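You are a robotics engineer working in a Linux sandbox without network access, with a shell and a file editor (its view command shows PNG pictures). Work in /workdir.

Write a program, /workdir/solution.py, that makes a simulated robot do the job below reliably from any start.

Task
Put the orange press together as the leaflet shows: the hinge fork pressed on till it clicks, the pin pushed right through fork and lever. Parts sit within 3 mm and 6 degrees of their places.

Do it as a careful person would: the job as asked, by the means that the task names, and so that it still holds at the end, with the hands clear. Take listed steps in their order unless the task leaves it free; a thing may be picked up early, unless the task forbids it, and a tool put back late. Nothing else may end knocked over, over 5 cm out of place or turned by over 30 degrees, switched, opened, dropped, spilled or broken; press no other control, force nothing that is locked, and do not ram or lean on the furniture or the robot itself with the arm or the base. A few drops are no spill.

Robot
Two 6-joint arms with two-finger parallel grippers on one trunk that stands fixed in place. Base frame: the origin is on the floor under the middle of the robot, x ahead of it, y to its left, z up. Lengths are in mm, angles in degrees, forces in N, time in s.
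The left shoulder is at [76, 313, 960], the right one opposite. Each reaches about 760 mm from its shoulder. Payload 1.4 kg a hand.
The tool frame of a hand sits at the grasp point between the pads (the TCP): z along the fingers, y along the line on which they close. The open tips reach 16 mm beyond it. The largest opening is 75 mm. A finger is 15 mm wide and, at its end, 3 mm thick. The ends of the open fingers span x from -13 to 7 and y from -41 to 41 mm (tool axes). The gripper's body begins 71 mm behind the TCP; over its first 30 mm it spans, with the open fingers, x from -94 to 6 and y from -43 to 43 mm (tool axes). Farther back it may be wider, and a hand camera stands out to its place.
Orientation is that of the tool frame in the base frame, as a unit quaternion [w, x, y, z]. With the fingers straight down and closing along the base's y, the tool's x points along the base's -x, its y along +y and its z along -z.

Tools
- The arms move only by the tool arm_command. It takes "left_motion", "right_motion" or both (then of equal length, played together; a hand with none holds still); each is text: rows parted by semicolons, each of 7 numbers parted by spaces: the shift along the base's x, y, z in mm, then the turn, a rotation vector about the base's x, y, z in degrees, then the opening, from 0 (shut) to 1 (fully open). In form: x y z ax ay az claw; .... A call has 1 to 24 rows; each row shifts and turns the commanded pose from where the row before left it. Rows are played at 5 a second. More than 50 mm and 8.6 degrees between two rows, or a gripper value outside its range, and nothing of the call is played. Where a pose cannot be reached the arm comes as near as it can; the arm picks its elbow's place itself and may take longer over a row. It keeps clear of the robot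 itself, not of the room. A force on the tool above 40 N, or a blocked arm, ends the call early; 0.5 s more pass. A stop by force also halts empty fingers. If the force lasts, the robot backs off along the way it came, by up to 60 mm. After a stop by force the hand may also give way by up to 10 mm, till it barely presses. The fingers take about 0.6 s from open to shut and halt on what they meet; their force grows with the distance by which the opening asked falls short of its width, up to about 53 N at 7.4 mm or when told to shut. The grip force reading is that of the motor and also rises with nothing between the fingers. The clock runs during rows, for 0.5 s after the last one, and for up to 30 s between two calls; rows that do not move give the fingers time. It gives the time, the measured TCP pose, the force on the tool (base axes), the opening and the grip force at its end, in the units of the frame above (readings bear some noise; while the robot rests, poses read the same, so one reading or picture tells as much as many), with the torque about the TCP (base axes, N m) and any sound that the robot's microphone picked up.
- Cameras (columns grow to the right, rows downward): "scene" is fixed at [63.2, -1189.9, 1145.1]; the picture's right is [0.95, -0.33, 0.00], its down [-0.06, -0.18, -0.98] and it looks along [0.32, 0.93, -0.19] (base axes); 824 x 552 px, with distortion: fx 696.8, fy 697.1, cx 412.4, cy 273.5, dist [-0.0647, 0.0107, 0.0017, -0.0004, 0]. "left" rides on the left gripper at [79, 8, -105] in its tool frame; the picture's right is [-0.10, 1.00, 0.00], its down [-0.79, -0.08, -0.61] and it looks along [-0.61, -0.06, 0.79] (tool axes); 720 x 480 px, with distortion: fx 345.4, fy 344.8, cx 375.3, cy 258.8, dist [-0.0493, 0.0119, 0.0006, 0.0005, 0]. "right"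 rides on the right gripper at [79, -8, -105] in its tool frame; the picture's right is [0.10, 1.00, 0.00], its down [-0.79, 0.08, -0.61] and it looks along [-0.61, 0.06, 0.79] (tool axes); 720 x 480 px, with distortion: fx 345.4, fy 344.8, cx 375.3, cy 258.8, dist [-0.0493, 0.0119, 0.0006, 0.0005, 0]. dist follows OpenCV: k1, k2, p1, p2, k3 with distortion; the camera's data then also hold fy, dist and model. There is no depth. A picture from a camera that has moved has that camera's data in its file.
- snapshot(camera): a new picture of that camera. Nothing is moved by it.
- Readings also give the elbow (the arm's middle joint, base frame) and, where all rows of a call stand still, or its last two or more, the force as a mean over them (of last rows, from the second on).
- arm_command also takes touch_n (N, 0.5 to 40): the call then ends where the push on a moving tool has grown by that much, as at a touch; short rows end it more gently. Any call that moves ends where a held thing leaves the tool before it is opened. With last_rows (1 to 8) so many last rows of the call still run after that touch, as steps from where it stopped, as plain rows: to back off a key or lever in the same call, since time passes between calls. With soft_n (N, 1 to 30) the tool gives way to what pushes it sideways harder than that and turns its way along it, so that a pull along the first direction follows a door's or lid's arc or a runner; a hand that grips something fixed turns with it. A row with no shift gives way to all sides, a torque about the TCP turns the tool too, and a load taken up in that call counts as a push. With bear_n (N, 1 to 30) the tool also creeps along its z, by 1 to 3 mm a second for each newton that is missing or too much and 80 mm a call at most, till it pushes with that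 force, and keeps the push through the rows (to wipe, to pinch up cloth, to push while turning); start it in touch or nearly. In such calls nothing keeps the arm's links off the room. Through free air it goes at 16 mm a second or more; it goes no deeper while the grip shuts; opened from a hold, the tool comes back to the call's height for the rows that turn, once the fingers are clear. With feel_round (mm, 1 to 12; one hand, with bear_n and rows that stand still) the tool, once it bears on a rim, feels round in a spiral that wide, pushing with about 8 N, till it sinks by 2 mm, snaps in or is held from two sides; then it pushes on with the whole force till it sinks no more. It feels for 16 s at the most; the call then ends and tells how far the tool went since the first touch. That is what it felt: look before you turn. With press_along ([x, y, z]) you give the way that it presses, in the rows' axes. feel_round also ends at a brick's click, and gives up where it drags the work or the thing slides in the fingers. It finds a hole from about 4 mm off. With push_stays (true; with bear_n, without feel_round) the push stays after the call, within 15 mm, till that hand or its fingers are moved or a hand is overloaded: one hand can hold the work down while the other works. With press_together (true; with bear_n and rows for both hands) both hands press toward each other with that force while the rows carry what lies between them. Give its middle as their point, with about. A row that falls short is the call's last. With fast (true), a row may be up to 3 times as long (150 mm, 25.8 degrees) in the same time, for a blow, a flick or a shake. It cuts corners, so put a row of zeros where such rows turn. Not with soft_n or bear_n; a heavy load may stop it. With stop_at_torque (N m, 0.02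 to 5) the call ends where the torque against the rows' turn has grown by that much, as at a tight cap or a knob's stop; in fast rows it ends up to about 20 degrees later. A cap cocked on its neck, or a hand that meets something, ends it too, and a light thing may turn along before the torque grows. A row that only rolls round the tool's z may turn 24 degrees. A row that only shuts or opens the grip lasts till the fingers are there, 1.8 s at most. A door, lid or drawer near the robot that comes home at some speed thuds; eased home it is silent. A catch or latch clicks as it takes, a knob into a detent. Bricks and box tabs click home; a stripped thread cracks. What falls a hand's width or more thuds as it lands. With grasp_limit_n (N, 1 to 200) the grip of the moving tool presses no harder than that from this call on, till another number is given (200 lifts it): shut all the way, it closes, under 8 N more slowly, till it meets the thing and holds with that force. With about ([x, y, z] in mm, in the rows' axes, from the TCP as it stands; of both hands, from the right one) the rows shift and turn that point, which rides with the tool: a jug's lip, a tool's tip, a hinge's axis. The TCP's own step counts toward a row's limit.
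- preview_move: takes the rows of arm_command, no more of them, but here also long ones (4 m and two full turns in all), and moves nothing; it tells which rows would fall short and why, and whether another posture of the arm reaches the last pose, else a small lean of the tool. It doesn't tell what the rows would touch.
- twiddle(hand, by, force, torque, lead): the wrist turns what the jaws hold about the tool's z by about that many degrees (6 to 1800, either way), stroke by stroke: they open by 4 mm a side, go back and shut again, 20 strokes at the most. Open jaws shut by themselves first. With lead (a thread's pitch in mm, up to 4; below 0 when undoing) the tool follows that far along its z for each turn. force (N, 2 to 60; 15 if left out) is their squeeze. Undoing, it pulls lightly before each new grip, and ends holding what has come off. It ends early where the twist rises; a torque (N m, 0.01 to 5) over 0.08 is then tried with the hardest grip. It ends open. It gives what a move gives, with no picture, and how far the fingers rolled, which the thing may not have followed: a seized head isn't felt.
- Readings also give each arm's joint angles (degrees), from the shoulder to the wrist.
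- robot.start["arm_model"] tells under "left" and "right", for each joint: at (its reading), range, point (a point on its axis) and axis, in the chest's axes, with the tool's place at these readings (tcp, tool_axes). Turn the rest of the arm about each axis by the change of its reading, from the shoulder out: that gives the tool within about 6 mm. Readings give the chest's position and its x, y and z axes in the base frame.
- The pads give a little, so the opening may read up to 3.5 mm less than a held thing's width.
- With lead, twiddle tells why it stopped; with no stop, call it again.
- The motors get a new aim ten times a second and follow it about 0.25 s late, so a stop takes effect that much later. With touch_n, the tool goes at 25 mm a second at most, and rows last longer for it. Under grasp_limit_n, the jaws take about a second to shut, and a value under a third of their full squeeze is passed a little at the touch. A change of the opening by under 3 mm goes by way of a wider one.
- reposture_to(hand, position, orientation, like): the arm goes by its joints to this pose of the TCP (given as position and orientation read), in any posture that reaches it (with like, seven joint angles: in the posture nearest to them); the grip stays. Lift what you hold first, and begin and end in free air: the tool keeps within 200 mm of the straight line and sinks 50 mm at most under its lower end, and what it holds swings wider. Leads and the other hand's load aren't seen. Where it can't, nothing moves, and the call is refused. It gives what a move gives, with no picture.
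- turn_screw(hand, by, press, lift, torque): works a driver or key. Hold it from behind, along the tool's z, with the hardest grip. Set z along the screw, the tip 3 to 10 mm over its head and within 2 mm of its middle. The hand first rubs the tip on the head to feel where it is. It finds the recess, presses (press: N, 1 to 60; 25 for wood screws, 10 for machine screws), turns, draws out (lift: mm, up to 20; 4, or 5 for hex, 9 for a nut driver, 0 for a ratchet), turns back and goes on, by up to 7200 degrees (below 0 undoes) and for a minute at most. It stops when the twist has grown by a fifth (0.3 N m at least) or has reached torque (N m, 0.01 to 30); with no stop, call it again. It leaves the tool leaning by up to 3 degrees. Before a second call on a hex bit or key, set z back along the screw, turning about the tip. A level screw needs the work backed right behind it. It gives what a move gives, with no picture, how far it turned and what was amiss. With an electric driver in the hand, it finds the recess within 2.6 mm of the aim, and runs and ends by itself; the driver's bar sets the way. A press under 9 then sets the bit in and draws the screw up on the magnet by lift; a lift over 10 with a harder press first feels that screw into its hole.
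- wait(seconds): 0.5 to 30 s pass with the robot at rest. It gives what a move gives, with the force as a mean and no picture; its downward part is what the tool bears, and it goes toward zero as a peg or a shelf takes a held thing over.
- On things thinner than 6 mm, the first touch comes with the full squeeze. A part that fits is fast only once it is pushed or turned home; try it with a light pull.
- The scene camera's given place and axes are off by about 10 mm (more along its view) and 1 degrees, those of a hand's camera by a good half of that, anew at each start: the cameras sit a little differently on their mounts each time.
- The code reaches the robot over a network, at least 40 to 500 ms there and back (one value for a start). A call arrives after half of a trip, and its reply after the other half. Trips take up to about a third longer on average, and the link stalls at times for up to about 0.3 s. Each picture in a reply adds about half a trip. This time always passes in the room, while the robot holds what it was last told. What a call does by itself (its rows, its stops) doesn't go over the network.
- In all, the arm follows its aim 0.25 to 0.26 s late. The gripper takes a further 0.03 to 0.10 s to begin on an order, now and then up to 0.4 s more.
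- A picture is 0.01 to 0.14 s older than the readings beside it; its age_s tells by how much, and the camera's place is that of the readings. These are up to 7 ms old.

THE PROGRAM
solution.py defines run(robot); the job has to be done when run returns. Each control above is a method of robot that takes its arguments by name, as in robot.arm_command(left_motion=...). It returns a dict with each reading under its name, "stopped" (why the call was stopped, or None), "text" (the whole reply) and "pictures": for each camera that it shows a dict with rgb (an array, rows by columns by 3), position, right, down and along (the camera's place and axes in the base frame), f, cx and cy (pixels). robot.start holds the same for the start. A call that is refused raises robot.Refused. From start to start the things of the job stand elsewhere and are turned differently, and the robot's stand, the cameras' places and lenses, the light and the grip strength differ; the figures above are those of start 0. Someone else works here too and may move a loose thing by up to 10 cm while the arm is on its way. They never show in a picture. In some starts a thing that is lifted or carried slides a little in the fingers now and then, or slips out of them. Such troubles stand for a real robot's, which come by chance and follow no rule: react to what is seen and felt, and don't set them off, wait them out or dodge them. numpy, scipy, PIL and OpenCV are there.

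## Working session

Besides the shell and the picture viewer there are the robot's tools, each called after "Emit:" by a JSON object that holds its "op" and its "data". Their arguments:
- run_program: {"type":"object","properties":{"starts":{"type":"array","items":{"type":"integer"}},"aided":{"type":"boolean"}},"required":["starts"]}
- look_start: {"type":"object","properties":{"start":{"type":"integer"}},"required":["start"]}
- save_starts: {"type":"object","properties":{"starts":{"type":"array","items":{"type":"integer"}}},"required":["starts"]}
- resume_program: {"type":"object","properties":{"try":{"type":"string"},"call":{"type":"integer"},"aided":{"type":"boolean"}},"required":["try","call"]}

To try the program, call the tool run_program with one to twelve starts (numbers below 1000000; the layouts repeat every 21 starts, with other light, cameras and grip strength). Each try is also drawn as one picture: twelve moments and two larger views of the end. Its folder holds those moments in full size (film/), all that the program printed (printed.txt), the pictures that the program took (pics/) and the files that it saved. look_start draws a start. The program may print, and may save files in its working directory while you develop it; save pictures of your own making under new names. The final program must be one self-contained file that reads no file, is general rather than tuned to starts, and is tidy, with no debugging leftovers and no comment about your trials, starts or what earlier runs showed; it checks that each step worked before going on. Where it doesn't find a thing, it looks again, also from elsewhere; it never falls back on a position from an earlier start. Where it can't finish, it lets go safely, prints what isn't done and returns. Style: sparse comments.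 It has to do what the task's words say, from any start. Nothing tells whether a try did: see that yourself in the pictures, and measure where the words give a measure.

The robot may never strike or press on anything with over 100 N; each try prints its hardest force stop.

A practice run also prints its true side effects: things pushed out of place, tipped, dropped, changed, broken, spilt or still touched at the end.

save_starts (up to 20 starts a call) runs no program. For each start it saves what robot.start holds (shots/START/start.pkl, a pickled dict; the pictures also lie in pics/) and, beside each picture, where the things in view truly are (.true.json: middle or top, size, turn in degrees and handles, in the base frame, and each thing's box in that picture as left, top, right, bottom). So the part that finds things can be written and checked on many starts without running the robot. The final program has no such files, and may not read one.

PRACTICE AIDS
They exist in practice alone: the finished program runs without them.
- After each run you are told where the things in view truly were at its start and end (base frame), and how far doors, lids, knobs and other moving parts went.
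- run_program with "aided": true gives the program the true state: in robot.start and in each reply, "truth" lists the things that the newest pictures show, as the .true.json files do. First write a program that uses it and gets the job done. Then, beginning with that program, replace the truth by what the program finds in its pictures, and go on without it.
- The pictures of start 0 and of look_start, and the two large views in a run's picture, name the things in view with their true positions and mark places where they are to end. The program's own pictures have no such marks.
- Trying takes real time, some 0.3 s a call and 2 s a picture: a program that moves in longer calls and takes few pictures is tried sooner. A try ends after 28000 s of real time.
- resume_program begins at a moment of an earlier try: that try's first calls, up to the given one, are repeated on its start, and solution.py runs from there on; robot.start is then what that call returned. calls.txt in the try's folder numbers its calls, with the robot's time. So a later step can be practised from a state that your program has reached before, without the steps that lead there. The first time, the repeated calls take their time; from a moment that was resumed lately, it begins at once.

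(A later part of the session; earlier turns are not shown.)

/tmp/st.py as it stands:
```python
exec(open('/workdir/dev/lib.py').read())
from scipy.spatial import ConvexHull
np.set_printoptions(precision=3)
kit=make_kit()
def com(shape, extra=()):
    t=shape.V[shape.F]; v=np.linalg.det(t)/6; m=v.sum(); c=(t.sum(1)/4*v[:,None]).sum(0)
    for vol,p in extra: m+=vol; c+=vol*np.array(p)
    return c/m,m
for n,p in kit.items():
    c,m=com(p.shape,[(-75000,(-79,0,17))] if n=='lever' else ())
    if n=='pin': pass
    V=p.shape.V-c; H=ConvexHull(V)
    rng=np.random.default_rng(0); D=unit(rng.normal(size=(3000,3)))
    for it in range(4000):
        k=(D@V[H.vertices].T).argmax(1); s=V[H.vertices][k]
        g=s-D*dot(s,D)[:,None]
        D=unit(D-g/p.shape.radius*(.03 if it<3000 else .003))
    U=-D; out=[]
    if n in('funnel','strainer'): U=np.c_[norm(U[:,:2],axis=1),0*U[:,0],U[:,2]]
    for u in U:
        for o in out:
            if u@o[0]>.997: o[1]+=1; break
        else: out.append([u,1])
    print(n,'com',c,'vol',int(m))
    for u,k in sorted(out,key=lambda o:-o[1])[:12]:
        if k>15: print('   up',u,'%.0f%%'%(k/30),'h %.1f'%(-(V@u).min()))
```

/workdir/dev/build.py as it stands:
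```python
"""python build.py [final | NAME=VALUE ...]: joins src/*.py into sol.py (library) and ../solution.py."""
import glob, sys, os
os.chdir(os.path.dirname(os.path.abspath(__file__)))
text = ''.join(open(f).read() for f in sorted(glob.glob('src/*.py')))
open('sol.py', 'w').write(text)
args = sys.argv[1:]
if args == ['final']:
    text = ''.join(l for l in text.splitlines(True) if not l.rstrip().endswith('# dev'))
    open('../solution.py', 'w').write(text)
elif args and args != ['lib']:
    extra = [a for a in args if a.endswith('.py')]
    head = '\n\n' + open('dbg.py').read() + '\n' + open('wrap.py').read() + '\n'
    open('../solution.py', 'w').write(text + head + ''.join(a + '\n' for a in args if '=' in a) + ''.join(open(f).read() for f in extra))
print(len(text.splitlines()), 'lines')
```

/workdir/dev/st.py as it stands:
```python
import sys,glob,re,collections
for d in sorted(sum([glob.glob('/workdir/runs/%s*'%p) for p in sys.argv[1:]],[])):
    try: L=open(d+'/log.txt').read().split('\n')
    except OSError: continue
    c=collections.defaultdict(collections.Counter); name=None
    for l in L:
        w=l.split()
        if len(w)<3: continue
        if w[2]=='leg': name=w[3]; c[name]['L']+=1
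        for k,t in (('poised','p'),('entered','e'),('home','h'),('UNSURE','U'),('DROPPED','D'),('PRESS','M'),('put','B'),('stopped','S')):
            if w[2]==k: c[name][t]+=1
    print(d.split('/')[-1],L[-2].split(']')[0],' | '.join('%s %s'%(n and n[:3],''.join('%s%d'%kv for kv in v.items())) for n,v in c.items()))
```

Emit:
{"op": "run_program", "data": {"starts": [141,150,151,152,153,154,155,156,157,158,159,287]}}

```text
start 141: the program ran to its end; ended at 716 s after 392 calls; force stops 0; side effects: none; picture: runs/047_start141/film.png
truly, at the start (base frame, mm): column sleeve middle [417.0, -333.0, 777.0], turned 85.0 degrees; ring bracket middle [513.0, -212.0, 757.0], turned 169.0 degrees; juice funnel middle [725.0, 224.0, 771.0], turned 135.0 degrees; cone strainer middle [419.0, 323.0, 765.0], turned -122.0 degrees; press lever middle [392.0, 170.0, 774.0], turned -177.0 degrees; hinge pin middle [380.0, -19.0, 749.0], turned -166.0 degrees; hinge fork middle [342.0, -199.0, 768.0], turned 125.0 degrees; orange press base middle [515.0, 2.0, 812.0], turned -90.0 degrees; corn husk tamale middle [260.0, 766.0, 760.0], turned 1.0 degrees; clay griddle middle [390.0, -480.0, 755.0], turned -70.0 degrees; banana leaf tamale middle [328.0, 766.0, 760.0], turned 2.0 degrees; banana leaf tamale middle [190.0, 766.0, 760.0], turned 2.0 degrees; corn husk tamale middle [400.0, 766.0, 760.0], turned -1.0 degrees; orange press leaflet middle [717.0, -77.0, 873.0], turned -92.0 degrees
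truly, at the end (base frame, mm): column sleeve middle [515.0, -61.0, 793.0], turned 90.0 degrees; ring bracket middle [515.0, -4.0, 846.0], turned -90.0 degrees; juice funnel middle [514.0, 20.0, 835.0], turned 163.0 degrees; cone strainer middle [515.0, 20.0, 866.0], turned -133.0 degrees; press lever middle [514.0, 31.0, 895.0], turned -89.0 degrees; hinge pin middle [507.0, -60.0, 907.0], turned -90.0 degrees; hinge fork middle [515.0, -63.0, 894.0], turned -90.0 degrees; clay griddle middle [390.0, -480.0, 755.0], turned -70.0 degrees; brazier base middle [441.0, -685.0, 799.0], turned -90.0 degrees; pot frame middle [575.0, -460.0, 750.0], turned -90.0 degrees; banana leaf tamale middle [328.0, 766.0, 760.0], turned 2.0 degrees; corn husk tamale middle [260.0, 766.0, 760.0], turned 1.0 degrees; corn husk tamale middle [400.0, 766.0, 760.0], turned -1.0 degrees; banana leaf tamale middle [190.0, 766.0, 760.0], turned 2.0 degrees
done
cpu 48 missing []

start 150: the program ran to its end; ended at 706 s after 423 calls; force stops 0; side effects: none; picture: runs/047_start150/film.png
truly, at the start (base frame, mm): column sleeve middle [259.0, -310.0, 777.0], turned -25.0 degrees; ring bracket middle [516.0, -273.0, 757.0], turned 62.0 degrees; juice funnel middle [511.0, 321.0, 771.0], turned 84.0 degrees; cone strainer middle [303.0, 331.0, 765.0], turned 103.0 degrees; press lever middle [362.0, 117.0, 774.0], turned -177.0 degrees; hinge pin middle [299.0, -136.0, 749.0], turned -93.0 degrees; hinge fork middle [336.0, -272.0, 768.0], turned -142.0 degrees; orange press base middle [465.0, -48.0, 812.0], turned -90.0 degrees; banana leaf tamale middle [278.0, 716.0, 760.0], turned 2.0 degrees; corn husk tamale middle [350.0, 716.0, 760.0], turned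 -1.0 degrees; banana leaf tamale middle [140.0, 716.0, 760.0], turned 2.0 degrees; clay griddle middle [340.0, -530.0, 755.0], turned -70.0 degrees; tamale tray middle [245.0, 780.0, 746.0], turned 0.0 degrees; pot frame middle [525.0, -510.0, 750.0], turned -90.0 degrees
truly, at the end (base frame, mm): column sleeve middle [465.0, -111.0, 793.0], turned -90.0 degrees; ring bracket middle [465.0, -54.0, 846.0], turned -90.0 degrees; juice funnel middle [464.0, -30.0, 835.0], turned 134.0 degrees; cone strainer middle [465.0, -30.0, 866.0], turned 94.0 degrees; press lever middle [465.0, -19.0, 895.0], turned -90.0 degrees; hinge pin middle [457.0, -110.0, 907.0], turned -90.0 degrees; hinge fork middle [465.0, -113.0, 894.0], turned -90.0 degrees; clay griddle middle [340.0, -530.0, 755.0], turned -70.0 degrees; pot frame middle [525.0, -510.0, 750.0], turned -90.0 degrees; banana leaf tamale middle [278.0, 716.0, 760.0], turned 2.0 degrees; corn husk tamale middle [350.0, 716.0, 760.0], turned -1.0 degrees; brazier base middle [391.0, -735.0, 799.0], turned -90.0 degrees; tamale tray middle [245.0, 780.0, 746.0], turned 0.0 degrees
done
cpu 54 missing []

start 151: the program ran to its end; ended at 908 s after 463 calls; force stops 0; side effects: none; picture: runs/047_start151/film.png
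truly, at the start (base frame, mm): column sleeve middle [344.0, -228.0, 777.0], turned -133.0 degrees; ring bracket middle [717.0, -207.0, 757.0], turned -47.0 degrees; juice funnel middle [573.0, 373.0, 771.0], turned 165.0 degrees; cone strainer middle [438.0, 373.0, 765.0], turned -95.0 degrees; press lever middle [470.0, 235.0, 774.0], turned 178.0 degrees; hinge pin middle [443.0, -114.0, 749.0], turned 174.0 degrees; hinge fork middle [446.0, -249.0, 768.0], turned 67.0 degrees; orange press base middle [565.0, 52.0, 812.0], turned -90.0 degrees; banana leaf tamale middle [240.0, 816.0, 760.0], turned 2.0 degrees; clay griddle middle [440.0, -430.0, 755.0], turned -70.0 degrees; corn husk tamale middle [310.0, 816.0, 760.0], turned 1.0 degrees; banana leaf tamale middle [378.0, 816.0, 760.0], turned 2.0 degrees
truly, at the end (base frame, mm): column sleeve middle [565.0, -11.0, 793.0], turned -90.0 degrees; ring bracket middle [565.0, 46.0, 846.0], turned -90.0 degrees; juice funnel middle [565.0, 69.0, 835.0], turned -125.0 degrees; cone strainer middle [566.0, 70.0, 866.0], turned -71.0 degrees; press lever middle [566.0, 81.0, 895.0], turned -90.0 degrees; hinge pin middle [557.0, -10.0, 907.0], turned -89.0 degrees; hinge fork middle [565.0, -13.0, 894.0], turned -90.0 degrees; clay griddle middle [440.0, -430.0, 755.0], turned -70.0 degrees; brazier base middle [491.0, -635.0, 799.0], turned -90.0 degrees; pot frame middle [625.0, -410.0, 750.0], turned -90.0 degrees; corn husk tamale middle [310.0, 816.0, 760.0], turned 1.0 degrees; banana leaf tamale middle [240.0, 816.0, 760.0], turned 2.0 degrees; banana leaf tamale middle [378.0, 816.0, 760.0], turned 2.0 degrees
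done
cpu 49 missing []

start 152: the program ran to its end; ended at 910 s after 445 calls; force stops 0; side effects: none; picture: runs/047_start152/film.png
truly, at the start (base frame, mm): column sleeve middle [380.0, -131.0, 777.0], turned -165.0 degrees; ring bracket middle [593.0, -295.0, 757.0], turned 114.0 degrees; juice funnel middle [665.0, 327.0, 771.0], turned -37.0 degrees; cone strainer middle [414.0, 269.0, 765.0], turned -69.0 degrees; press lever middle [508.0, 154.0, 774.0], turned -179.0 degrees; hinge pin middle [435.0, -95.0, 749.0], turned 174.0 degrees; hinge fork middle [421.0, -284.0, 768.0], turned -178.0 degrees; clay griddle middle [440.0, -530.0, 755.0], turned -70.0 degrees; banana leaf tamale middle [240.0, 716.0, 760.0], turned 2.0 degrees; corn husk tamale middle [310.0, 716.0, 760.0], turned 1.0 degrees; banana leaf tamale middle [378.0, 716.0, 760.0], turned 2.0 degrees; corn husk tamale middle [450.0, 716.0, 760.0], turned -1.0 degrees; tamale tray middle [345.0, 780.0, 746.0], turned 0.0 degrees; brazier base middle [491.0, -735.0, 799.0], turned -90.0 degrees; pot frame middle [625.0, -510.0, 750.0], turned -90.0 degrees; banana leaf tamale middle [313.0, 846.0, 760.0], turned -2.0 degrees
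truly, at the end (base frame, mm): column sleeve middle [565.0, -111.0, 793.0], turned -180.0 degrees; ring bracket middle [565.0, -54.0, 846.0], turned -90.0 degrees; juice funnel middle [565.0, -30.0, 835.0], turned -20.0 degrees; cone strainer middle [565.0, -30.0, 866.0], turned -57.0 degrees; press lever middle [565.0, -18.0, 894.0], turned -90.0 degrees; hinge pin middle [556.0, -110.0, 907.0], turned -89.0 degrees; hinge fork middle [565.0, -113.0, 894.0], turned -90.0 degrees; clay griddle middle [440.0, -530.0, 755.0], turned -70.0 degrees; corn husk tamale middle [450.0, 716.0, 760.0], turned -1.0 degrees; pot frame middle [625.0, -510.0, 750.0], turned -90.0 degrees; brazier base middle [491.0, -735.0, 799.0], turned -90.0 degrees; tamale tray middle [345.0, 780.0, 746.0], turned 0.0 degrees
done
cpu 56 missing []

start 153: the program ran to its end; ended at 769 s after 457 calls; force stops 0; side effects: none; picture: runs/047_start153/film.png
truly, at the start (base frame, mm): column sleeve middle [488.0, -87.0, 777.0], turned -110.0 degrees; ring bracket middle [591.0, -250.0, 757.0], turned -76.0 degrees; juice funnel middle [645.0, 308.0, 771.0], turned 102.0 degrees; cone strainer middle [465.0, 309.0, 765.0], turned -115.0 degrees; press lever middle [511.0, 174.0, 774.0], turned -166.0 degrees; hinge pin middle [458.0, 40.0, 749.0], turned 109.0 degrees; hinge fork middle [405.0, -201.0, 768.0], turned -81.0 degrees; clay griddle middle [490.0, -480.0, 755.0], turned -70.0 degrees; orange press base middle [615.0, 2.0, 812.0], turned -90.0 degrees; brazier base middle [541.0, -685.0, 799.0], turned -90.0 degrees
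truly, at the end (base frame, mm): column sleeve middle [615.0, -61.0, 793.0], turned -90.0 degrees; ring bracket middle [615.0, -4.0, 846.0], turned -90.0 degrees; juice funnel middle [614.0, 20.0, 835.0], turned 76.0 degrees; cone strainer middle [615.0, 20.0, 866.0], turned -80.0 degrees; press lever middle [615.0, 32.0, 895.0], turned -90.0 degrees; hinge pin middle [607.0, -60.0, 907.0], turned -90.0 degrees; hinge fork middle [615.0, -63.0, 894.0], turned -90.0 degrees; clay griddle middle [490.0, -480.0, 755.0], turned -70.0 degrees; brazier base middle [541.0, -685.0, 799.0], turned -90.0 degrees; pot frame middle [675.0, -460.0, 750.0], turned -90.0 degrees
done
cpu 56 missing []

start 154: the program ran to its end; ended at 804 s after 499 calls; force stops 0; side effects: none; picture: runs/047_start154/film.png
truly, at the start (base frame, mm): column sleeve middle [357.0, -220.0, 777.0], turned 67.0 degrees; ring bracket middle [485.0, -284.0, 757.0], turned 26.0 degrees; juice funnel middle [614.0, 317.0, 771.0], turned 163.0 degrees; cone strainer middle [459.0, 308.0, 765.0], turned 71.0 degrees; press lever middle [477.0, 166.0, 774.0], turned -172.0 degrees; hinge pin middle [395.0, -107.0, 749.0], turned -173.0 degrees; hinge fork middle [359.0, -322.0, 768.0], turned -41.0 degrees; banana leaf tamale middle [240.0, 766.0, 760.0], turned 2.0 degrees; corn husk tamale middle [310.0, 766.0, 760.0], turned 1.0 degrees; banana leaf tamale middle [378.0, 766.0, 760.0], turned 2.0 degrees; orange press base middle [565.0, 2.0, 812.0], turned -90.0 degrees; corn husk tamale middle [450.0, 766.0, 760.0], turned -1.0 degrees; clay griddle middle [440.0, -480.0, 755.0], turned -70.0 degrees; tamale tray middle [345.0, 830.0, 746.0], turned 0.0 degrees
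truly, at the end (base frame, mm): column sleeve middle [566.0, -61.0, 793.0], turned 1.0 degrees; ring bracket middle [565.0, -4.0, 846.0], turned -90.0 degrees; juice funnel middle [564.0, 20.0, 835.0], turned 177.0 degrees; cone strainer middle [565.0, 20.0, 866.0], turned -22.0 degrees; press lever middle [564.0, 31.0, 895.0], turned -90.0 degrees; hinge pin middle [557.0, -60.0, 907.0], turned -90.0 degrees; hinge fork middle [565.0, -63.0, 894.0], turned -90.0 degrees; clay griddle middle [440.0, -480.0, 755.0], turned -70.0 degrees; brazier base middle [491.0, -685.0, 799.0], turned -90.0 degrees; corn husk tamale middle [310.0, 766.0, 760.0], turned 1.0 degrees; banana leaf tamale middle [240.0, 766.0, 760.0], turned 2.0 degrees; pot frame middle [625.0, -460.0, 750.0], turned -90.0 degrees; banana leaf tamale middle [378.0, 766.0, 760.0], turned 2.0 degrees; corn husk tamale middle [450.0, 766.0, 760.0], turned -1.0 degrees
done
cpu 61 missing []

start 155: the program ran to its end; ended at 734 s after 454 calls; force stops 0; side effects: none; picture: runs/047_start155/film.png
truly, at the start (base frame, mm): column sleeve middle [584.0, -155.0, 777.0], turned -58.0 degrees; ring bracket middle [452.0, -255.0, 757.0], turned 77.0 degrees; juice funnel middle [577.0, 364.0, 771.0], turned 52.0 degrees; cone strainer middle [364.0, 299.0, 765.0], turned -98.0 degrees; press lever middle [450.0, 193.0, 774.0], turned 1.0 degrees; hinge pin middle [354.0, -131.0, 749.0], turned 158.0 degrees; hinge fork middle [320.0, -313.0, 768.0], turned 105.0 degrees; clay griddle middle [390.0, -480.0, 755.0], turned -70.0 degrees; brazier base middle [441.0, -685.0, 799.0], turned -90.0 degrees; corn husk tamale middle [260.0, 766.0, 760.0], turned 1.0 degrees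; banana leaf tamale middle [190.0, 766.0, 760.0], turned 2.0 degrees; banana leaf tamale middle [328.0, 766.0, 760.0], turned 2.0 degrees; pot frame middle [575.0, -460.0, 750.0], turned -90.0 degrees; corn husk tamale middle [400.0, 766.0, 760.0], turned -1.0 degrees; tamale tray middle [295.0, 830.0, 746.0], turned 0.0 degrees
truly, at the end (base frame, mm): column sleeve middle [515.0, -60.0, 793.0], turned -90.0 degrees; ring bracket middle [515.0, -4.0, 846.0], turned -90.0 degrees; juice funnel middle [515.0, 19.0, 835.0], turned 75.0 degrees; cone strainer middle [516.0, 19.0, 866.0], turned 170.0 degrees; press lever middle [515.0, 31.0, 895.0], turned -90.0 degrees; hinge pin middle [507.0, -60.0, 907.0], turned -89.0 degrees; hinge fork middle [515.0, -63.0, 894.0], turned -90.0 degrees; clay griddle middle [390.0, -480.0, 755.0], turned -70.0 degrees; pot frame middle [575.0, -460.0, 750.0], turned -90.0 degrees; brazier base middle [441.0, -685.0, 799.0], turned -90.0 degrees; banana leaf tamale middle [328.0, 766.0, 760.0], turned 2.0 degrees; corn husk tamale middle [260.0, 766.0, 760.0], turned 1.0 degrees; corn husk tamale middle [400.0, 766.0, 760.0], turned -1.0 degrees
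done
cpu 66 missing []

start 156: the program ran to its end; ended at 976 s after 588 calls; force stops 0; side effects: none; picture: runs/047_start156/film.png
truly, at the start (base frame, mm): column sleeve middle [505.0, 84.0, 777.0], turned -102.0 degrees; ring bracket middle [589.0, -276.0, 757.0], turned 5.0 degrees; juice funnel middle [696.0, 291.0, 771.0], turned -166.0 degrees; cone strainer middle [478.0, 328.0, 765.0], turned -73.0 degrees; press lever middle [498.0, 198.0, 774.0], turned 171.0 degrees; hinge pin middle [491.0, -84.0, 749.0], turned 169.0 degrees; hinge fork middle [454.0, -233.0, 768.0], turned 94.0 degrees; clay griddle middle [490.0, -480.0, 755.0], turned -70.0 degrees; banana leaf tamale middle [290.0, 766.0, 760.0], turned 2.0 degrees; corn husk tamale middle [360.0, 766.0, 760.0], turned 1.0 degrees; brazier base middle [541.0, -685.0, 799.0], turned -90.0 degrees; banana leaf tamale middle [428.0, 766.0, 760.0], turned 2.0 degrees
truly, at the end (base frame, mm): column sleeve middle [615.0, -60.0, 793.0], turned -91.0 degrees; ring bracket middle [615.0, -4.0, 846.0], turned -90.0 degrees; juice funnel middle [614.0, 20.0, 835.0], turned -144.0 degrees; cone strainer middle [615.0, 19.0, 866.0], turned -148.0 degrees; press lever middle [616.0, 32.0, 895.0], turned -91.0 degrees; hinge pin middle [607.0, -60.0, 907.0], turned -90.0 degrees; hinge fork middle [615.0, -63.0, 894.0], turned -90.0 degrees; clay griddle middle [490.0, -480.0, 755.0], turned -70.0 degrees; brazier base middle [541.0, -685.0, 799.0], turned -90.0 degrees; pot frame middle [675.0, -460.0, 750.0], turned -90.0 degrees
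done
cpu 58 missing []

start 157: the program ran to its end; ended at 694 s after 411 calls; force stops 0; side effects: none; picture: runs/047_start157/film.png
truly, at the start (base frame, mm): column sleeve middle [326.0, -303.0, 777.0], turned 94.0 degrees; ring bracket middle [473.0, -195.0, 757.0], turned 106.0 degrees; juice funnel middle [546.0, 271.0, 771.0], turned -6.0 degrees; cone strainer middle [355.0, 359.0, 765.0], turned -18.0 degrees; press lever middle [468.0, 160.0, 774.0], turned -177.0 degrees; hinge pin middle [335.0, -11.0, 749.0], turned -16.0 degrees; hinge fork middle [319.0, -205.0, 768.0], turned 37.0 degrees; orange press base middle [515.0, 2.0, 812.0], turned -90.0 degrees; clay griddle middle [390.0, -480.0, 755.0], turned -70.0 degrees; corn husk tamale middle [260.0, 766.0, 760.0], turned 1.0 degrees; banana leaf tamale middle [328.0, 766.0, 760.0], turned 2.0 degrees; banana leaf tamale middle [190.0, 766.0, 760.0], turned 2.0 degrees; corn husk tamale middle [400.0, 766.0, 760.0], turned -1.0 degrees; pot frame middle [575.0, -460.0, 750.0], turned -90.0 degrees; tamale tray middle [295.0, 830.0, 746.0], turned 0.0 degrees
truly, at the end (base frame, mm): column sleeve middle [515.0, -61.0, 793.0], turned -180.0 degrees; ring bracket middle [515.0, -4.0, 846.0], turned -90.0 degrees; juice funnel middle [514.0, 20.0, 835.0], turned 36.0 degrees; cone strainer middle [514.0, 20.0, 866.0], turned -31.0 degrees; press lever middle [515.0, 31.0, 895.0], turned -90.0 degrees; hinge pin middle [507.0, -60.0, 907.0], turned -90.0 degrees; hinge fork middle [515.0, -63.0, 894.0], turned -90.0 degrees; clay griddle middle [390.0, -480.0, 755.0], turned -70.0 degrees; brazier base middle [441.0, -685.0, 799.0], turned -90.0 degrees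; pot frame middle [575.0, -460.0, 750.0], turned -90.0 degrees; banana leaf tamale middle [328.0, 766.0, 760.0], turned 2.0 degrees; corn husk tamale middle [260.0, 766.0, 760.0], turned 1.0 degrees; corn husk tamale middle [400.0, 766.0, 760.0], turned -1.0 degrees; banana leaf tamale middle [190.0, 766.0, 760.0], turned 2.0 degrees
done
cpu 51 missing []

start 158: the program ran to its end; ended at 884 s after 510 calls; force stops 0; side effects: none; picture: runs/047_start158/film.png
truly, at the start (base frame, mm): column sleeve middle [502.0, -140.0, 777.0], turned -65.0 degrees; ring bracket middle [654.0, -225.0, 757.0], turned -141.0 degrees; juice funnel middle [617.0, 313.0, 771.0], turned -93.0 degrees; cone strainer middle [472.0, -5.0, 765.0], turned 12.0 degrees; press lever middle [507.0, 187.0, 774.0], turned -166.0 degrees; hinge pin middle [433.0, -123.0, 749.0], turned -98.0 degrees; hinge fork middle [515.0, -284.0, 768.0], turned 70.0 degrees; clay griddle middle [490.0, -480.0, 755.0], turned -70.0 degrees; banana leaf tamale middle [290.0, 766.0, 760.0], turned 2.0 degrees; corn husk tamale middle [360.0, 766.0, 760.0], turned 1.0 degrees; banana leaf tamale middle [428.0, 766.0, 760.0], turned 2.0 degrees; brazier base middle [541.0, -685.0, 799.0], turned -90.0 degrees
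truly, at the end (base frame, mm): column sleeve middle [615.0, -61.0, 793.0], turned -90.0 degrees; ring bracket middle [615.0, -4.0, 846.0], turned -90.0 degrees; juice funnel middle [614.0, 19.0, 835.0], turned -58.0 degrees; cone strainer middle [615.0, 20.0, 866.0], turned 9.0 degrees; press lever middle [614.0, 31.0, 895.0], turned -90.0 degrees; hinge pin middle [606.0, -61.0, 907.0], turned -89.0 degrees; hinge fork middle [615.0, -63.0, 894.0], turned -90.0 degrees; clay griddle middle [490.0, -480.0, 755.0], turned -70.0 degrees; brazier base middle [541.0, -685.0, 799.0], turned -90.0 degrees; pot frame middle [675.0, -460.0, 750.0], turned -90.0 degrees
done
cpu 49 missing []

start 159: the program ran to its end; ended at 797 s after 482 calls; force stops 0; side effects: none; picture: runs/047_start159/film.png
truly, at the start (base frame, mm): column sleeve middle [398.0, -265.0, 777.0], turned 67.0 degrees; ring bracket middle [575.0, -198.0, 757.0], turned 177.0 degrees; juice funnel middle [566.0, 333.0, 771.0], turned 163.0 degrees; cone strainer middle [418.0, 324.0, 765.0], turned 35.0 degrees; press lever middle [449.0, 204.0, 774.0], turned -175.0 degrees; hinge pin middle [388.0, -13.0, 749.0], turned -1.0 degrees; hinge fork middle [455.0, -174.0, 768.0], turned -29.0 degrees; clay griddle middle [440.0, -430.0, 755.0], turned -70.0 degrees; brazier base middle [491.0, -635.0, 799.0], turned -90.0 degrees; banana leaf tamale middle [240.0, 816.0, 760.0], turned 2.0 degrees; corn husk tamale middle [310.0, 816.0, 760.0], turned 1.0 degrees; banana leaf tamale middle [378.0, 816.0, 760.0], turned 2.0 degrees; pot frame middle [625.0, -410.0, 750.0], turned -90.0 degrees; corn husk tamale middle [450.0, 816.0, 760.0], turned -1.0 degrees
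truly, at the end (base frame, mm): column sleeve middle [565.0, -10.0, 793.0], turned -1.0 degrees; ring bracket middle [565.0, 46.0, 846.0], turned -90.0 degrees; juice funnel middle [564.0, 69.0, 835.0], turned -145.0 degrees; cone strainer middle [565.0, 70.0, 866.0], turned -57.0 degrees; press lever middle [566.0, 81.0, 895.0], turned -90.0 degrees; hinge pin middle [557.0, -10.0, 907.0], turned -91.0 degrees; hinge fork middle [565.0, -13.0, 894.0], turned -90.0 degrees; clay griddle middle [440.0, -430.0, 755.0], turned -70.0 degrees; brazier base middle [491.0, -635.0, 799.0], turned -90.0 degrees; pot frame middle [625.0, -410.0, 750.0], turned -90.0 degrees
done
cpu 53 missing []

start 287: the program ran to its end; ended at 686 s after 446 calls; force stops 0; side effects: none; picture: runs/047_start287/film.png
truly, at the start (base frame, mm): column sleeve middle [412.0, -18.0, 777.0], turned -108.0 degrees; ring bracket middle [302.0, -324.0, 757.0], turned 173.0 degrees; juice funnel middle [654.0, -16.0, 771.0], turned -50.0 degrees; cone strainer middle [598.0, 232.0, 765.0], turned 7.0 degrees; press lever middle [470.0, 51.0, 774.0], turned 131.0 degrees; hinge pin middle [212.0, -170.0, 749.0], turned -106.0 degrees; hinge fork middle [334.0, -90.0, 768.0], turned 21.0 degrees; orange press base middle [437.0, -150.0, 812.0], turned -135.0 degrees; orange press leaflet middle [617.0, -300.0, 873.0], turned -135.0 degrees; clay griddle middle [7.0, -403.0, 755.0], turned -115.0 degrees; pot frame middle [152.0, -520.0, 750.0], turned -135.0 degrees
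truly, at the end (base frame, mm): column sleeve middle [392.0, -194.0, 793.0], turned -45.0 degrees; ring bracket middle [432.0, -155.0, 846.0], turned -135.0 degrees; juice funnel middle [448.0, -138.0, 835.0], turned -70.0 degrees; cone strainer middle [448.0, -139.0, 866.0], turned -21.0 degrees; press lever middle [458.0, -130.0, 895.0], turned -135.0 degrees; hinge pin middle [387.0, -189.0, 907.0], turned -135.0 degrees; hinge fork middle [390.0, -197.0, 894.0], turned -136.0 degrees; pot frame middle [152.0, -520.0, 750.0], turned -135.0 degrees; orange press leaflet middle [617.0, -300.0, 873.0], turned -135.0 degrees; orange press base middle [437.0, -150.0, 812.0], turned -135.0 degrees; clay griddle middle [7.0, -403.0, 755.0], turned -115.0 degrees
done
cpu 72 missing []
```

```bash
cd /workdir/dev; python st.py 047; python toff.py 047 | tail -9; python build.py final; python lint.py ../solution.py; awk 'length>128' ../solution.py | wc -l; grep -nE "log\(|mark\(|DEG| shot\(|# dev|open\(|pickle" ../solution.py; cp ../solution.py old/final_v14.py; rm -rf old/src_v14; cp -r src old/src_v14; head -15 ../solution.py; tail -9 ../solution.py
```

```text
047_start141 [390 706s sle L1p1e1h3 | rin L1p1e1h2 | fun L1p1e1h1 | str L1p3e1h1 | for L1p1e1h1 | lev L1p2e1h1 | pin L1p1e1h1
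047_start150 [421 696s sle L1p1e1h1 | rin L1p1e1h1 | fun L1p3e1h1 | str L1p4e1h1 | for L1p2e1h1 | lev L1p2e1h1 | pin L2p1e1h1
047_start151 [461 897s sle L1p1e1h3 | rin L2p1e1h1 | fun L1p2e1h1 | str L1p1e1h1 | for L2p1e1h1 | lev L1p4e1h1 | pin L1p2e1h1
047_start152 [442 896s sle L1p1e1h4 | rin L2p1e1h2 | fun L1p2e1h1 | str L1p1e1h1 | for L3D1p1e1h1 | lev L1p1e1h1 | pin L1p4e2h1
047_start153 [455 759s sle L1p4e1h1 | rin L1p1e1h2 | fun L1p4e1h1 | str L1p2e1h1 | for L1p1e1h1 | lev L1p1e1h1 | pin L7p1e1h1
047_start154 [497 795s sle L1p1e1h1 | rin L2p2e1h1 | fun L1p1e1h1 | str L1p4e1h1 | for L1p1e1h1 | lev L1p4e1h1 | pin L2p3e1h8
047_start155 [452 724s sle L1p4e1h1 | rin L2p1e1h2 | fun L1p1e1h1 | str L1p3e1h1 | for L1p2e1h1 | lev L1p2e1h1 | pin L2p1e1h8
047_start156 [586 966s sle L1p4e1h1 | rin L2p2e1h2 | fun L1p1e1h1 | str L1p2e1h1 | for L2p1e1h1 | lev L1p3e1h1 | pin L1p21e6h1
047_start157 [409 685s sle L1p1e1h3 | rin L1p4e1h1 | fun L1p3e1h1 | str L1p1e1h1 | for L1p1e1h2 | lev L1p2e1h2 | pin L1p2e1h1
047_start158 [508 874s sle L1p2e1h2 | rin L1p1e1h2 | fun L1p1e1h1 | str L1p4e1h1 | for L2p2e1h1 | lev L1p7e2h2 | pin L1p1e1h1
047_start159 [480 788s sle L1p1e1h1 | rin L2p2e1h2 | fun L1p1e1h2 | str L1p1e1h1 | for L2D1p1e1h1 | lev L1p2e1h1 | pin L1p7e3h1
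047_start287 [444 676s sle L1p4e1h1 | rin L2D1p1e1h1 | fun L1p4e1h1 | str L1p1e1h1 | for L1p1e1h1 | lev L1p6e4h2 | pin L2p1e1h1
('Ifork', 'ring') 12 mean [ 0.2 -0.3] sd [ 0.3  0.6] max 1.4
('Ifork', 'funnel') 12 mean [-0.3 -1. ] sd [ 0.6  0.6] max 1.8
('Ifork', 'strainer') 12 mean [ 0.   0.3] sd [ 0.6  0.5] max 1.2
('Ilever', 'ring') 12 mean [-0.  -0.3] sd [ 0.4  0.4] max 1.2
('Ilever', 'funnel') 12 mean [-0.3 -0.9] sd [ 0.8  0.5] max 1.9
('Ilever', 'strainer') 12 mean [ 0.   0.2] sd [ 0.5  0.6] max 1.5
('Ipin', 'ring') 12 mean [ 0.1 -0.7] sd [ 0.2  0.2] max 1.1
('Ipin', 'funnel') 12 mean [-0.1 -1.3] sd [ 0.6  0.4] max 2.1
('Ipin', 'strainer') 12 mean [ 0.1  0.1] sd [ 0.6  0.5] max 1.7
2271 lines
unused attrs set()
unused globals []
0
"""Assembles the orange press: sleeve, ring bracket, funnel, strainer, fork, lever, pin."""
from contextlib import suppress
from functools import cached_property, lru_cache
from itertools import chain, islice

import cv2
import numpy as np
from scipy.optimize import least_squares
from scipy.spatial import cKDTree
from scipy.spatial.transform import Rotation

X, Y, Z = np.eye(3)
norm, inv = np.linalg.norm, np.linalg.inv




def run(robot):
    job = Job(robot)
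    try:
        job.work()
    except Exception as trouble:
        print(f"Not done: {', '.join(job.missing())} ({trouble}).")
    job.leave()
```

```bash
cd /workdir/runs; for r in 154 155; do echo == $r; sed -n '/leg pin/,$p' 047_start$r/log.txt | grep -E "leg|home|entered|seat\? pin|inspect pin|on press|UNSURE|slid" | cut -c1-130 | tail -24; done; echo == 153; sed -n '/leg pin/,$p' 047_start153/log.txt | grep -vE "measure|inspect|seat" | cut -c1-150 | head -50
```

```text
== 154
[439 704s] entered 0 -9.5 [ 0.7  0.  -0.3] 0.8 [-0.9  0.1 -2. ]
[440 707s] slid 18.0 [0.5 0.  1.3] [-1.2  0.8 -1.2]
[441 708s] slid 9.2 [0.3 0.  1.4] [-1.8 -0.2 -1.1]
[442 709s] slid 2.8 [0.4 0.  1.5] [-1.9  0.9 -0.5]
[445 711s] home 0 0.0 2.0 [ 0.1  0.  -0.2] 0.5 [ 1.2 -4.5  1.7] 
[448 714s] home 1 0.0 2.0 [-0.1  0.  -0.3] 0.8 [-4.8  1.3 -2. ] 
[451 719s] home 2 2.0 2.1 [-0.7  0.  -0.3] 1.3 [ 1.  -3.8  1.3] 
[454 724s] home 3 2.5 2.1 [-0.8  0.  -0.2] 1.3 [-6.   2.7 -1.9] 
[457 729s] home 4 3.0 2.2 [-0.9  0.  -0.1] 1.7 [-7.   3.7 -2. ] 
[460 735s] home 5 3 2.0 [-0.8  0.  -0.3] 1.5 [-8.6  2.4 -0.9] 
[463 740s] home 6 3 1.9 [-0.9  0.  -0.2] 1.6 [-8.   3.4 -1.7] 
[468 747s] seat? pin 2.8 [-0.2  0.  -2. ] 3.2
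[472 755s] on press pin 0.77 [-2.6  0.5  0.2  1.1 -2.  -1.2]
[472 755s] on press pin 0.39 [-12.1   0.8  -0.1  -0.4  -0.8  -0.5]
[472 755s] on press pin 0.77 [-2.7  0.5  0.3  0.8 -2.1 -1.1]
[472 755s] on press pin 0.77 [-2.7  0.5  0.3  1.2 -2.  -1.1]
[472 755s] on press pin 0.77 [-2.7  0.5  0.4  2.  -2.4 -0.9]
[472 755s] seat? pin 2.7 [-0.3  0.  -1.6] 2.4
[472 755s] leg pin right hops 1 cost 2.6 grasp [  0.  -17.5   9. ] [-1.  0.  0.] [ 0.   0.5 -0.9] 3.0 0.8 None
[488 781s] home 0 0.0 -0.1 [-0.5  0.  -1.1] 1.0 [3.1 2.2 0.1] 
[493 788s] seat? pin 0.4 [-0.3  0.  -0.6] 1.7
[493 788s] seat? pin 0.4 [-0.3  0.  -0.6] 1.7
[497 795s] inspect pin 0.84 103
[497 795s] seat? pin 0.3 [-0.   0.  -1.6] 2.3
== 155
[391 630s] slid 16.0 [ 0.3  0.  -0. ] [-0.5  0.9 -1.1]
[392 631s] slid 7.2 [0.  0.  0.2] [-4.1  3.7 -1.6]
[393 632s] slid 2.8 [0.4 0.  0. ] [-2.7  1.6 -1.2]
[396 634s] home 0 0.0 2.5 [-0.3  0.  -0.1] 0.6 [-1.7 -1.1  0.7] 
[399 637s] home 1 0.0 2.4 [-0.4  0.   0. ] 0.7 [-2.8  0.4 -0.2] 
[402 642s] home 2 2.0 2.5 [-0.5  0.  -0.1] 0.8 [-10.1   6.6  -2. ] 
[405 648s] home 3 2.5 2.5 [-0.6  0.  -0.3] 1.1 [-4.7  1.3 -0.2] 
[408 653s] home 4 3.0 2.4 [-0.5  0.   0. ] 1.0 [-7.5  3.8 -1.1] 
[411 658s] home 5 3 2.4 [-0.7  0.  -0.1] 1.3 [-10.    5.   -2.2] 
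[414 664s] home 6 3 2.3 [-1.   0.  -0.1] 1.4 [-8.7  1.7 -0.2] 
[419 671s] seat? pin 2.9 [-0.5  0.  -1.5] 2.6
[423 680s] on press pin 0.83 [-2.5 -0.1 -0.2  1.6 -1.7 -0.9]
[423 680s] on press pin 0.32 [-11.9   0.2  -0.6   1.6  -0.2  -0.5]
[423 680s] on press pin 0.82 [-2.6 -0.  -0.1  1.8 -1.6 -0.9]
[423 680s] on press pin 0.83 [-2.6 -0.1 -0.2  1.7 -1.7 -0.9]
[423 680s] on press pin 0.83 [-2.6 -0.  -0.1  1.9 -1.9 -0.9]
[423 680s] seat? pin 2.6 [-0.7  0.  -1. ] 2.1
[423 680s] leg pin right hops 1 cost 2.5 grasp [  0.  -17.5   9. ] [-1.  0.  0.] [ 0.   0.5 -0.9] 3.0 0.8 None
[440 710s] slid 0.4 [-0.5  0.  -0.8] [-3.5 -1.  -0.1]
[443 711s] home 0 0.0 0.8 [-0.   0.  -0.7] 0.4 [-2.7  0.9  0.9] 
[448 717s] seat? pin 1.2 [ 0.6  0.  -1.2] 2.1
[448 717s] seat? pin 1.2 [ 0.6  0.  -1.2] 2.1
[452 724s] inspect pin 0.76 109
[452 724s] seat? pin 0.5 [-0.1  0.  -1.1] 2.0
== 153
[326 565s] leg pin left hops 2 cost 7.8 grasp [  0.  -11.3   9. ] [1. 0. 0.] [ 0.  -0.3 -0.9] 0.0 0.0 None
[329 579s] respot pin 0.83 [ 1.  -1.  -0.5  0.4  0.  -0.7]
[329 579s] take miss [-18.1   0.6 -56.8   0.2   0.1  -0.7]
[335 586s] respot pin 0.82 [-0.4 -1.1  0.3 -0.4  0.6  0.5]
[335 586s] take miss [-0.2  0.5  0.1 -0.1 -0.4  0.6]
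[336 588s] gripped 19.7 50.2
[338 590s] feel 0.89 [ 1.2  0.1 -0.7 -0.1 -0.4  0.8]
[341 599s] feel 0.84 [ 0.6  0.  -0.3 -0.2  1.4 -0.1]
[344 604s] set down [ 0.1 -1.3  0.3 -0.1 -0.1 -0. ]
[348 609s] respot pin 0.79 [-1.5 -2.5 -0.5 -0.2  0.2 -0.1]
[348 609s] leg pin right hops 1 cost 3.0 grasp [  0.  -19.3   8.4] [-1.  0.  0.] [ 0.   0.6 -0.8] 0.0 3.0 None
[352 622s] respot pin 0.88 [-0.7  6.1  1.1  0.7 -0.3  0.4]
[352 622s] take miss [-30.8  -3.9 -46.7   0.4   1.1   0.2]
[358 629s] respot pin 0.63 [-3.6  5.  -1.  -0.4  0.3 10.3]
[359 632s] leg pin right hops 1 cost 5.6 grasp [  0.  -19.3   8.4] [-1.  0.  0.] [ 0.   0.6 -0.8] 0.0 3.0 None
[361 634s] respot pin 0.53 [ 2.2 -4.2  0.6 -0.1 -0.  -4.9]
[361 634s]   search 0.87 [  3.6  -5.4   0.2   0.3  -0.4 -10.6]
[362 636s] leg pin right hops 1 cost 5.5 grasp [  0.  -19.3   8.4] [-1.  0.  0.] [ 0.   0.6 -0.8] 0.0 3.0 None
[364 638s] respot pin 0.86 [-0.7  1.8  1.   0.2  0.1  0.4]
[364 638s] take miss [-32.1  -1.7 -40.5   0.1   0.6   0.3]
[370 645s] respot pin 0.65 [-2.1  2.5 -0.8 -0.6  0.2  9.2]
[370 645s] take miss [-0.2  0.3 -1.8  5.7 -0.6  7.3]
[375 650s] respot pin 0.79 [ 1.7 -4.2  0.9 -0.  -0.1 -8.6]
[375 650s] take miss [-2.9  0.8  1.7 -5.7  0.1 -6.6]
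[379 655s] respot pin 0.61 [-2.3  4.7 -0.9 -0.   0.1  9.9]
[380 657s] leg pin right hops 1 cost 7.9 grasp [  0.  -19.3   8.4] [-1.  0.  0.] [ 0.   0.6 -0.8] 0.0 3.0 None
[382 660s] respot pin 0.48 [ 1.9 -2.4 -0.5  0.1 -0.1 -3.8]
[382 660s]   search 0.87 [  3.5  -4.5  -0.3   0.3  -0.4 -10.8]
[383 662s] leg pin right hops 1 cost 8.1 grasp [  0.  -19.3   8.4] [-1.  0.  0.] [ 0.   0.6 -0.8] 0.0 3.0 None
[385 665s] respot pin 0.87 [-0.8  1.7  1.   0.3 -0.   0.3]
[385 665s] take miss [-32.1  -1.7 -41.9  -0.1   0.8   0.1]
[391 672s] respot pin 0.67 [-1.6  2.3 -1.1 -0.6  0.4  8.8]
[391 672s] take miss [ 0.6  0.7 -2.6  5.5 -0.7  6.9]
[396 677s] respot pin 0.79 [ 1.5 -4.3  1.4 -0.  -0.1 -8.6]
[396 677s] take miss [-3.1  1.1  1.9 -5.7 -0.1 -6.7]
[401 683s] respot pin 0.63 [-1.7  3.9 -0.9 -0.   0.1  9.6]
[402 685s] leg pin right hops 1 cost 10.3 grasp [  0.  -19.3   8.4] [-1.  0.  0.] [ 0.   0.6 -0.8] 0.0 3.0 None
[404 688s] respot pin 0.69 [ 2.4 -4.4  0.5 -0.  -0.2 -8.5]
[404 688s] take miss [-38.1   2.  -42.   -5.5  -0.   -6.3]
[410 695s] respot pin 0.56 [-3.3  6.1 -0.9  0.1  0.2 10.5]
[410 695s]   search 0.66 [-1.   3.8 -0.8  0.1  0.   2.6]
[410 695s] take miss [ 1.3 -2.1 -3.7  1.8  0.2  2. ]
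[414 699s] respot pin 0.67 [-0.5 -2.   0.7 -0.  -0.  -3. ]
[414 699s] take miss [-0.9 -1.2  0.1 -2.2  0.1 -2. ]
[419 704s] respot pin 0.59 [-2.4  4.1 -0.6 -0.   0.1 10. ]
[419 704s]   search 0.59 [-2.4  4.1 -0.6 -0.   0.1 10. ]
[419 704s] take miss [ 1.3 -0.5 -3.5  6.6 -0.2  7.7]
[420 707s] gripped 19.4 50.7
[422 709s] feel 0.66 [-0.1  0.3 -0.  -0.1 -1.  -0.3]
[424 714s] feel 0.70 [ 0.7 -0.2 -1.3 -0.1  0.4 -0.2]
```

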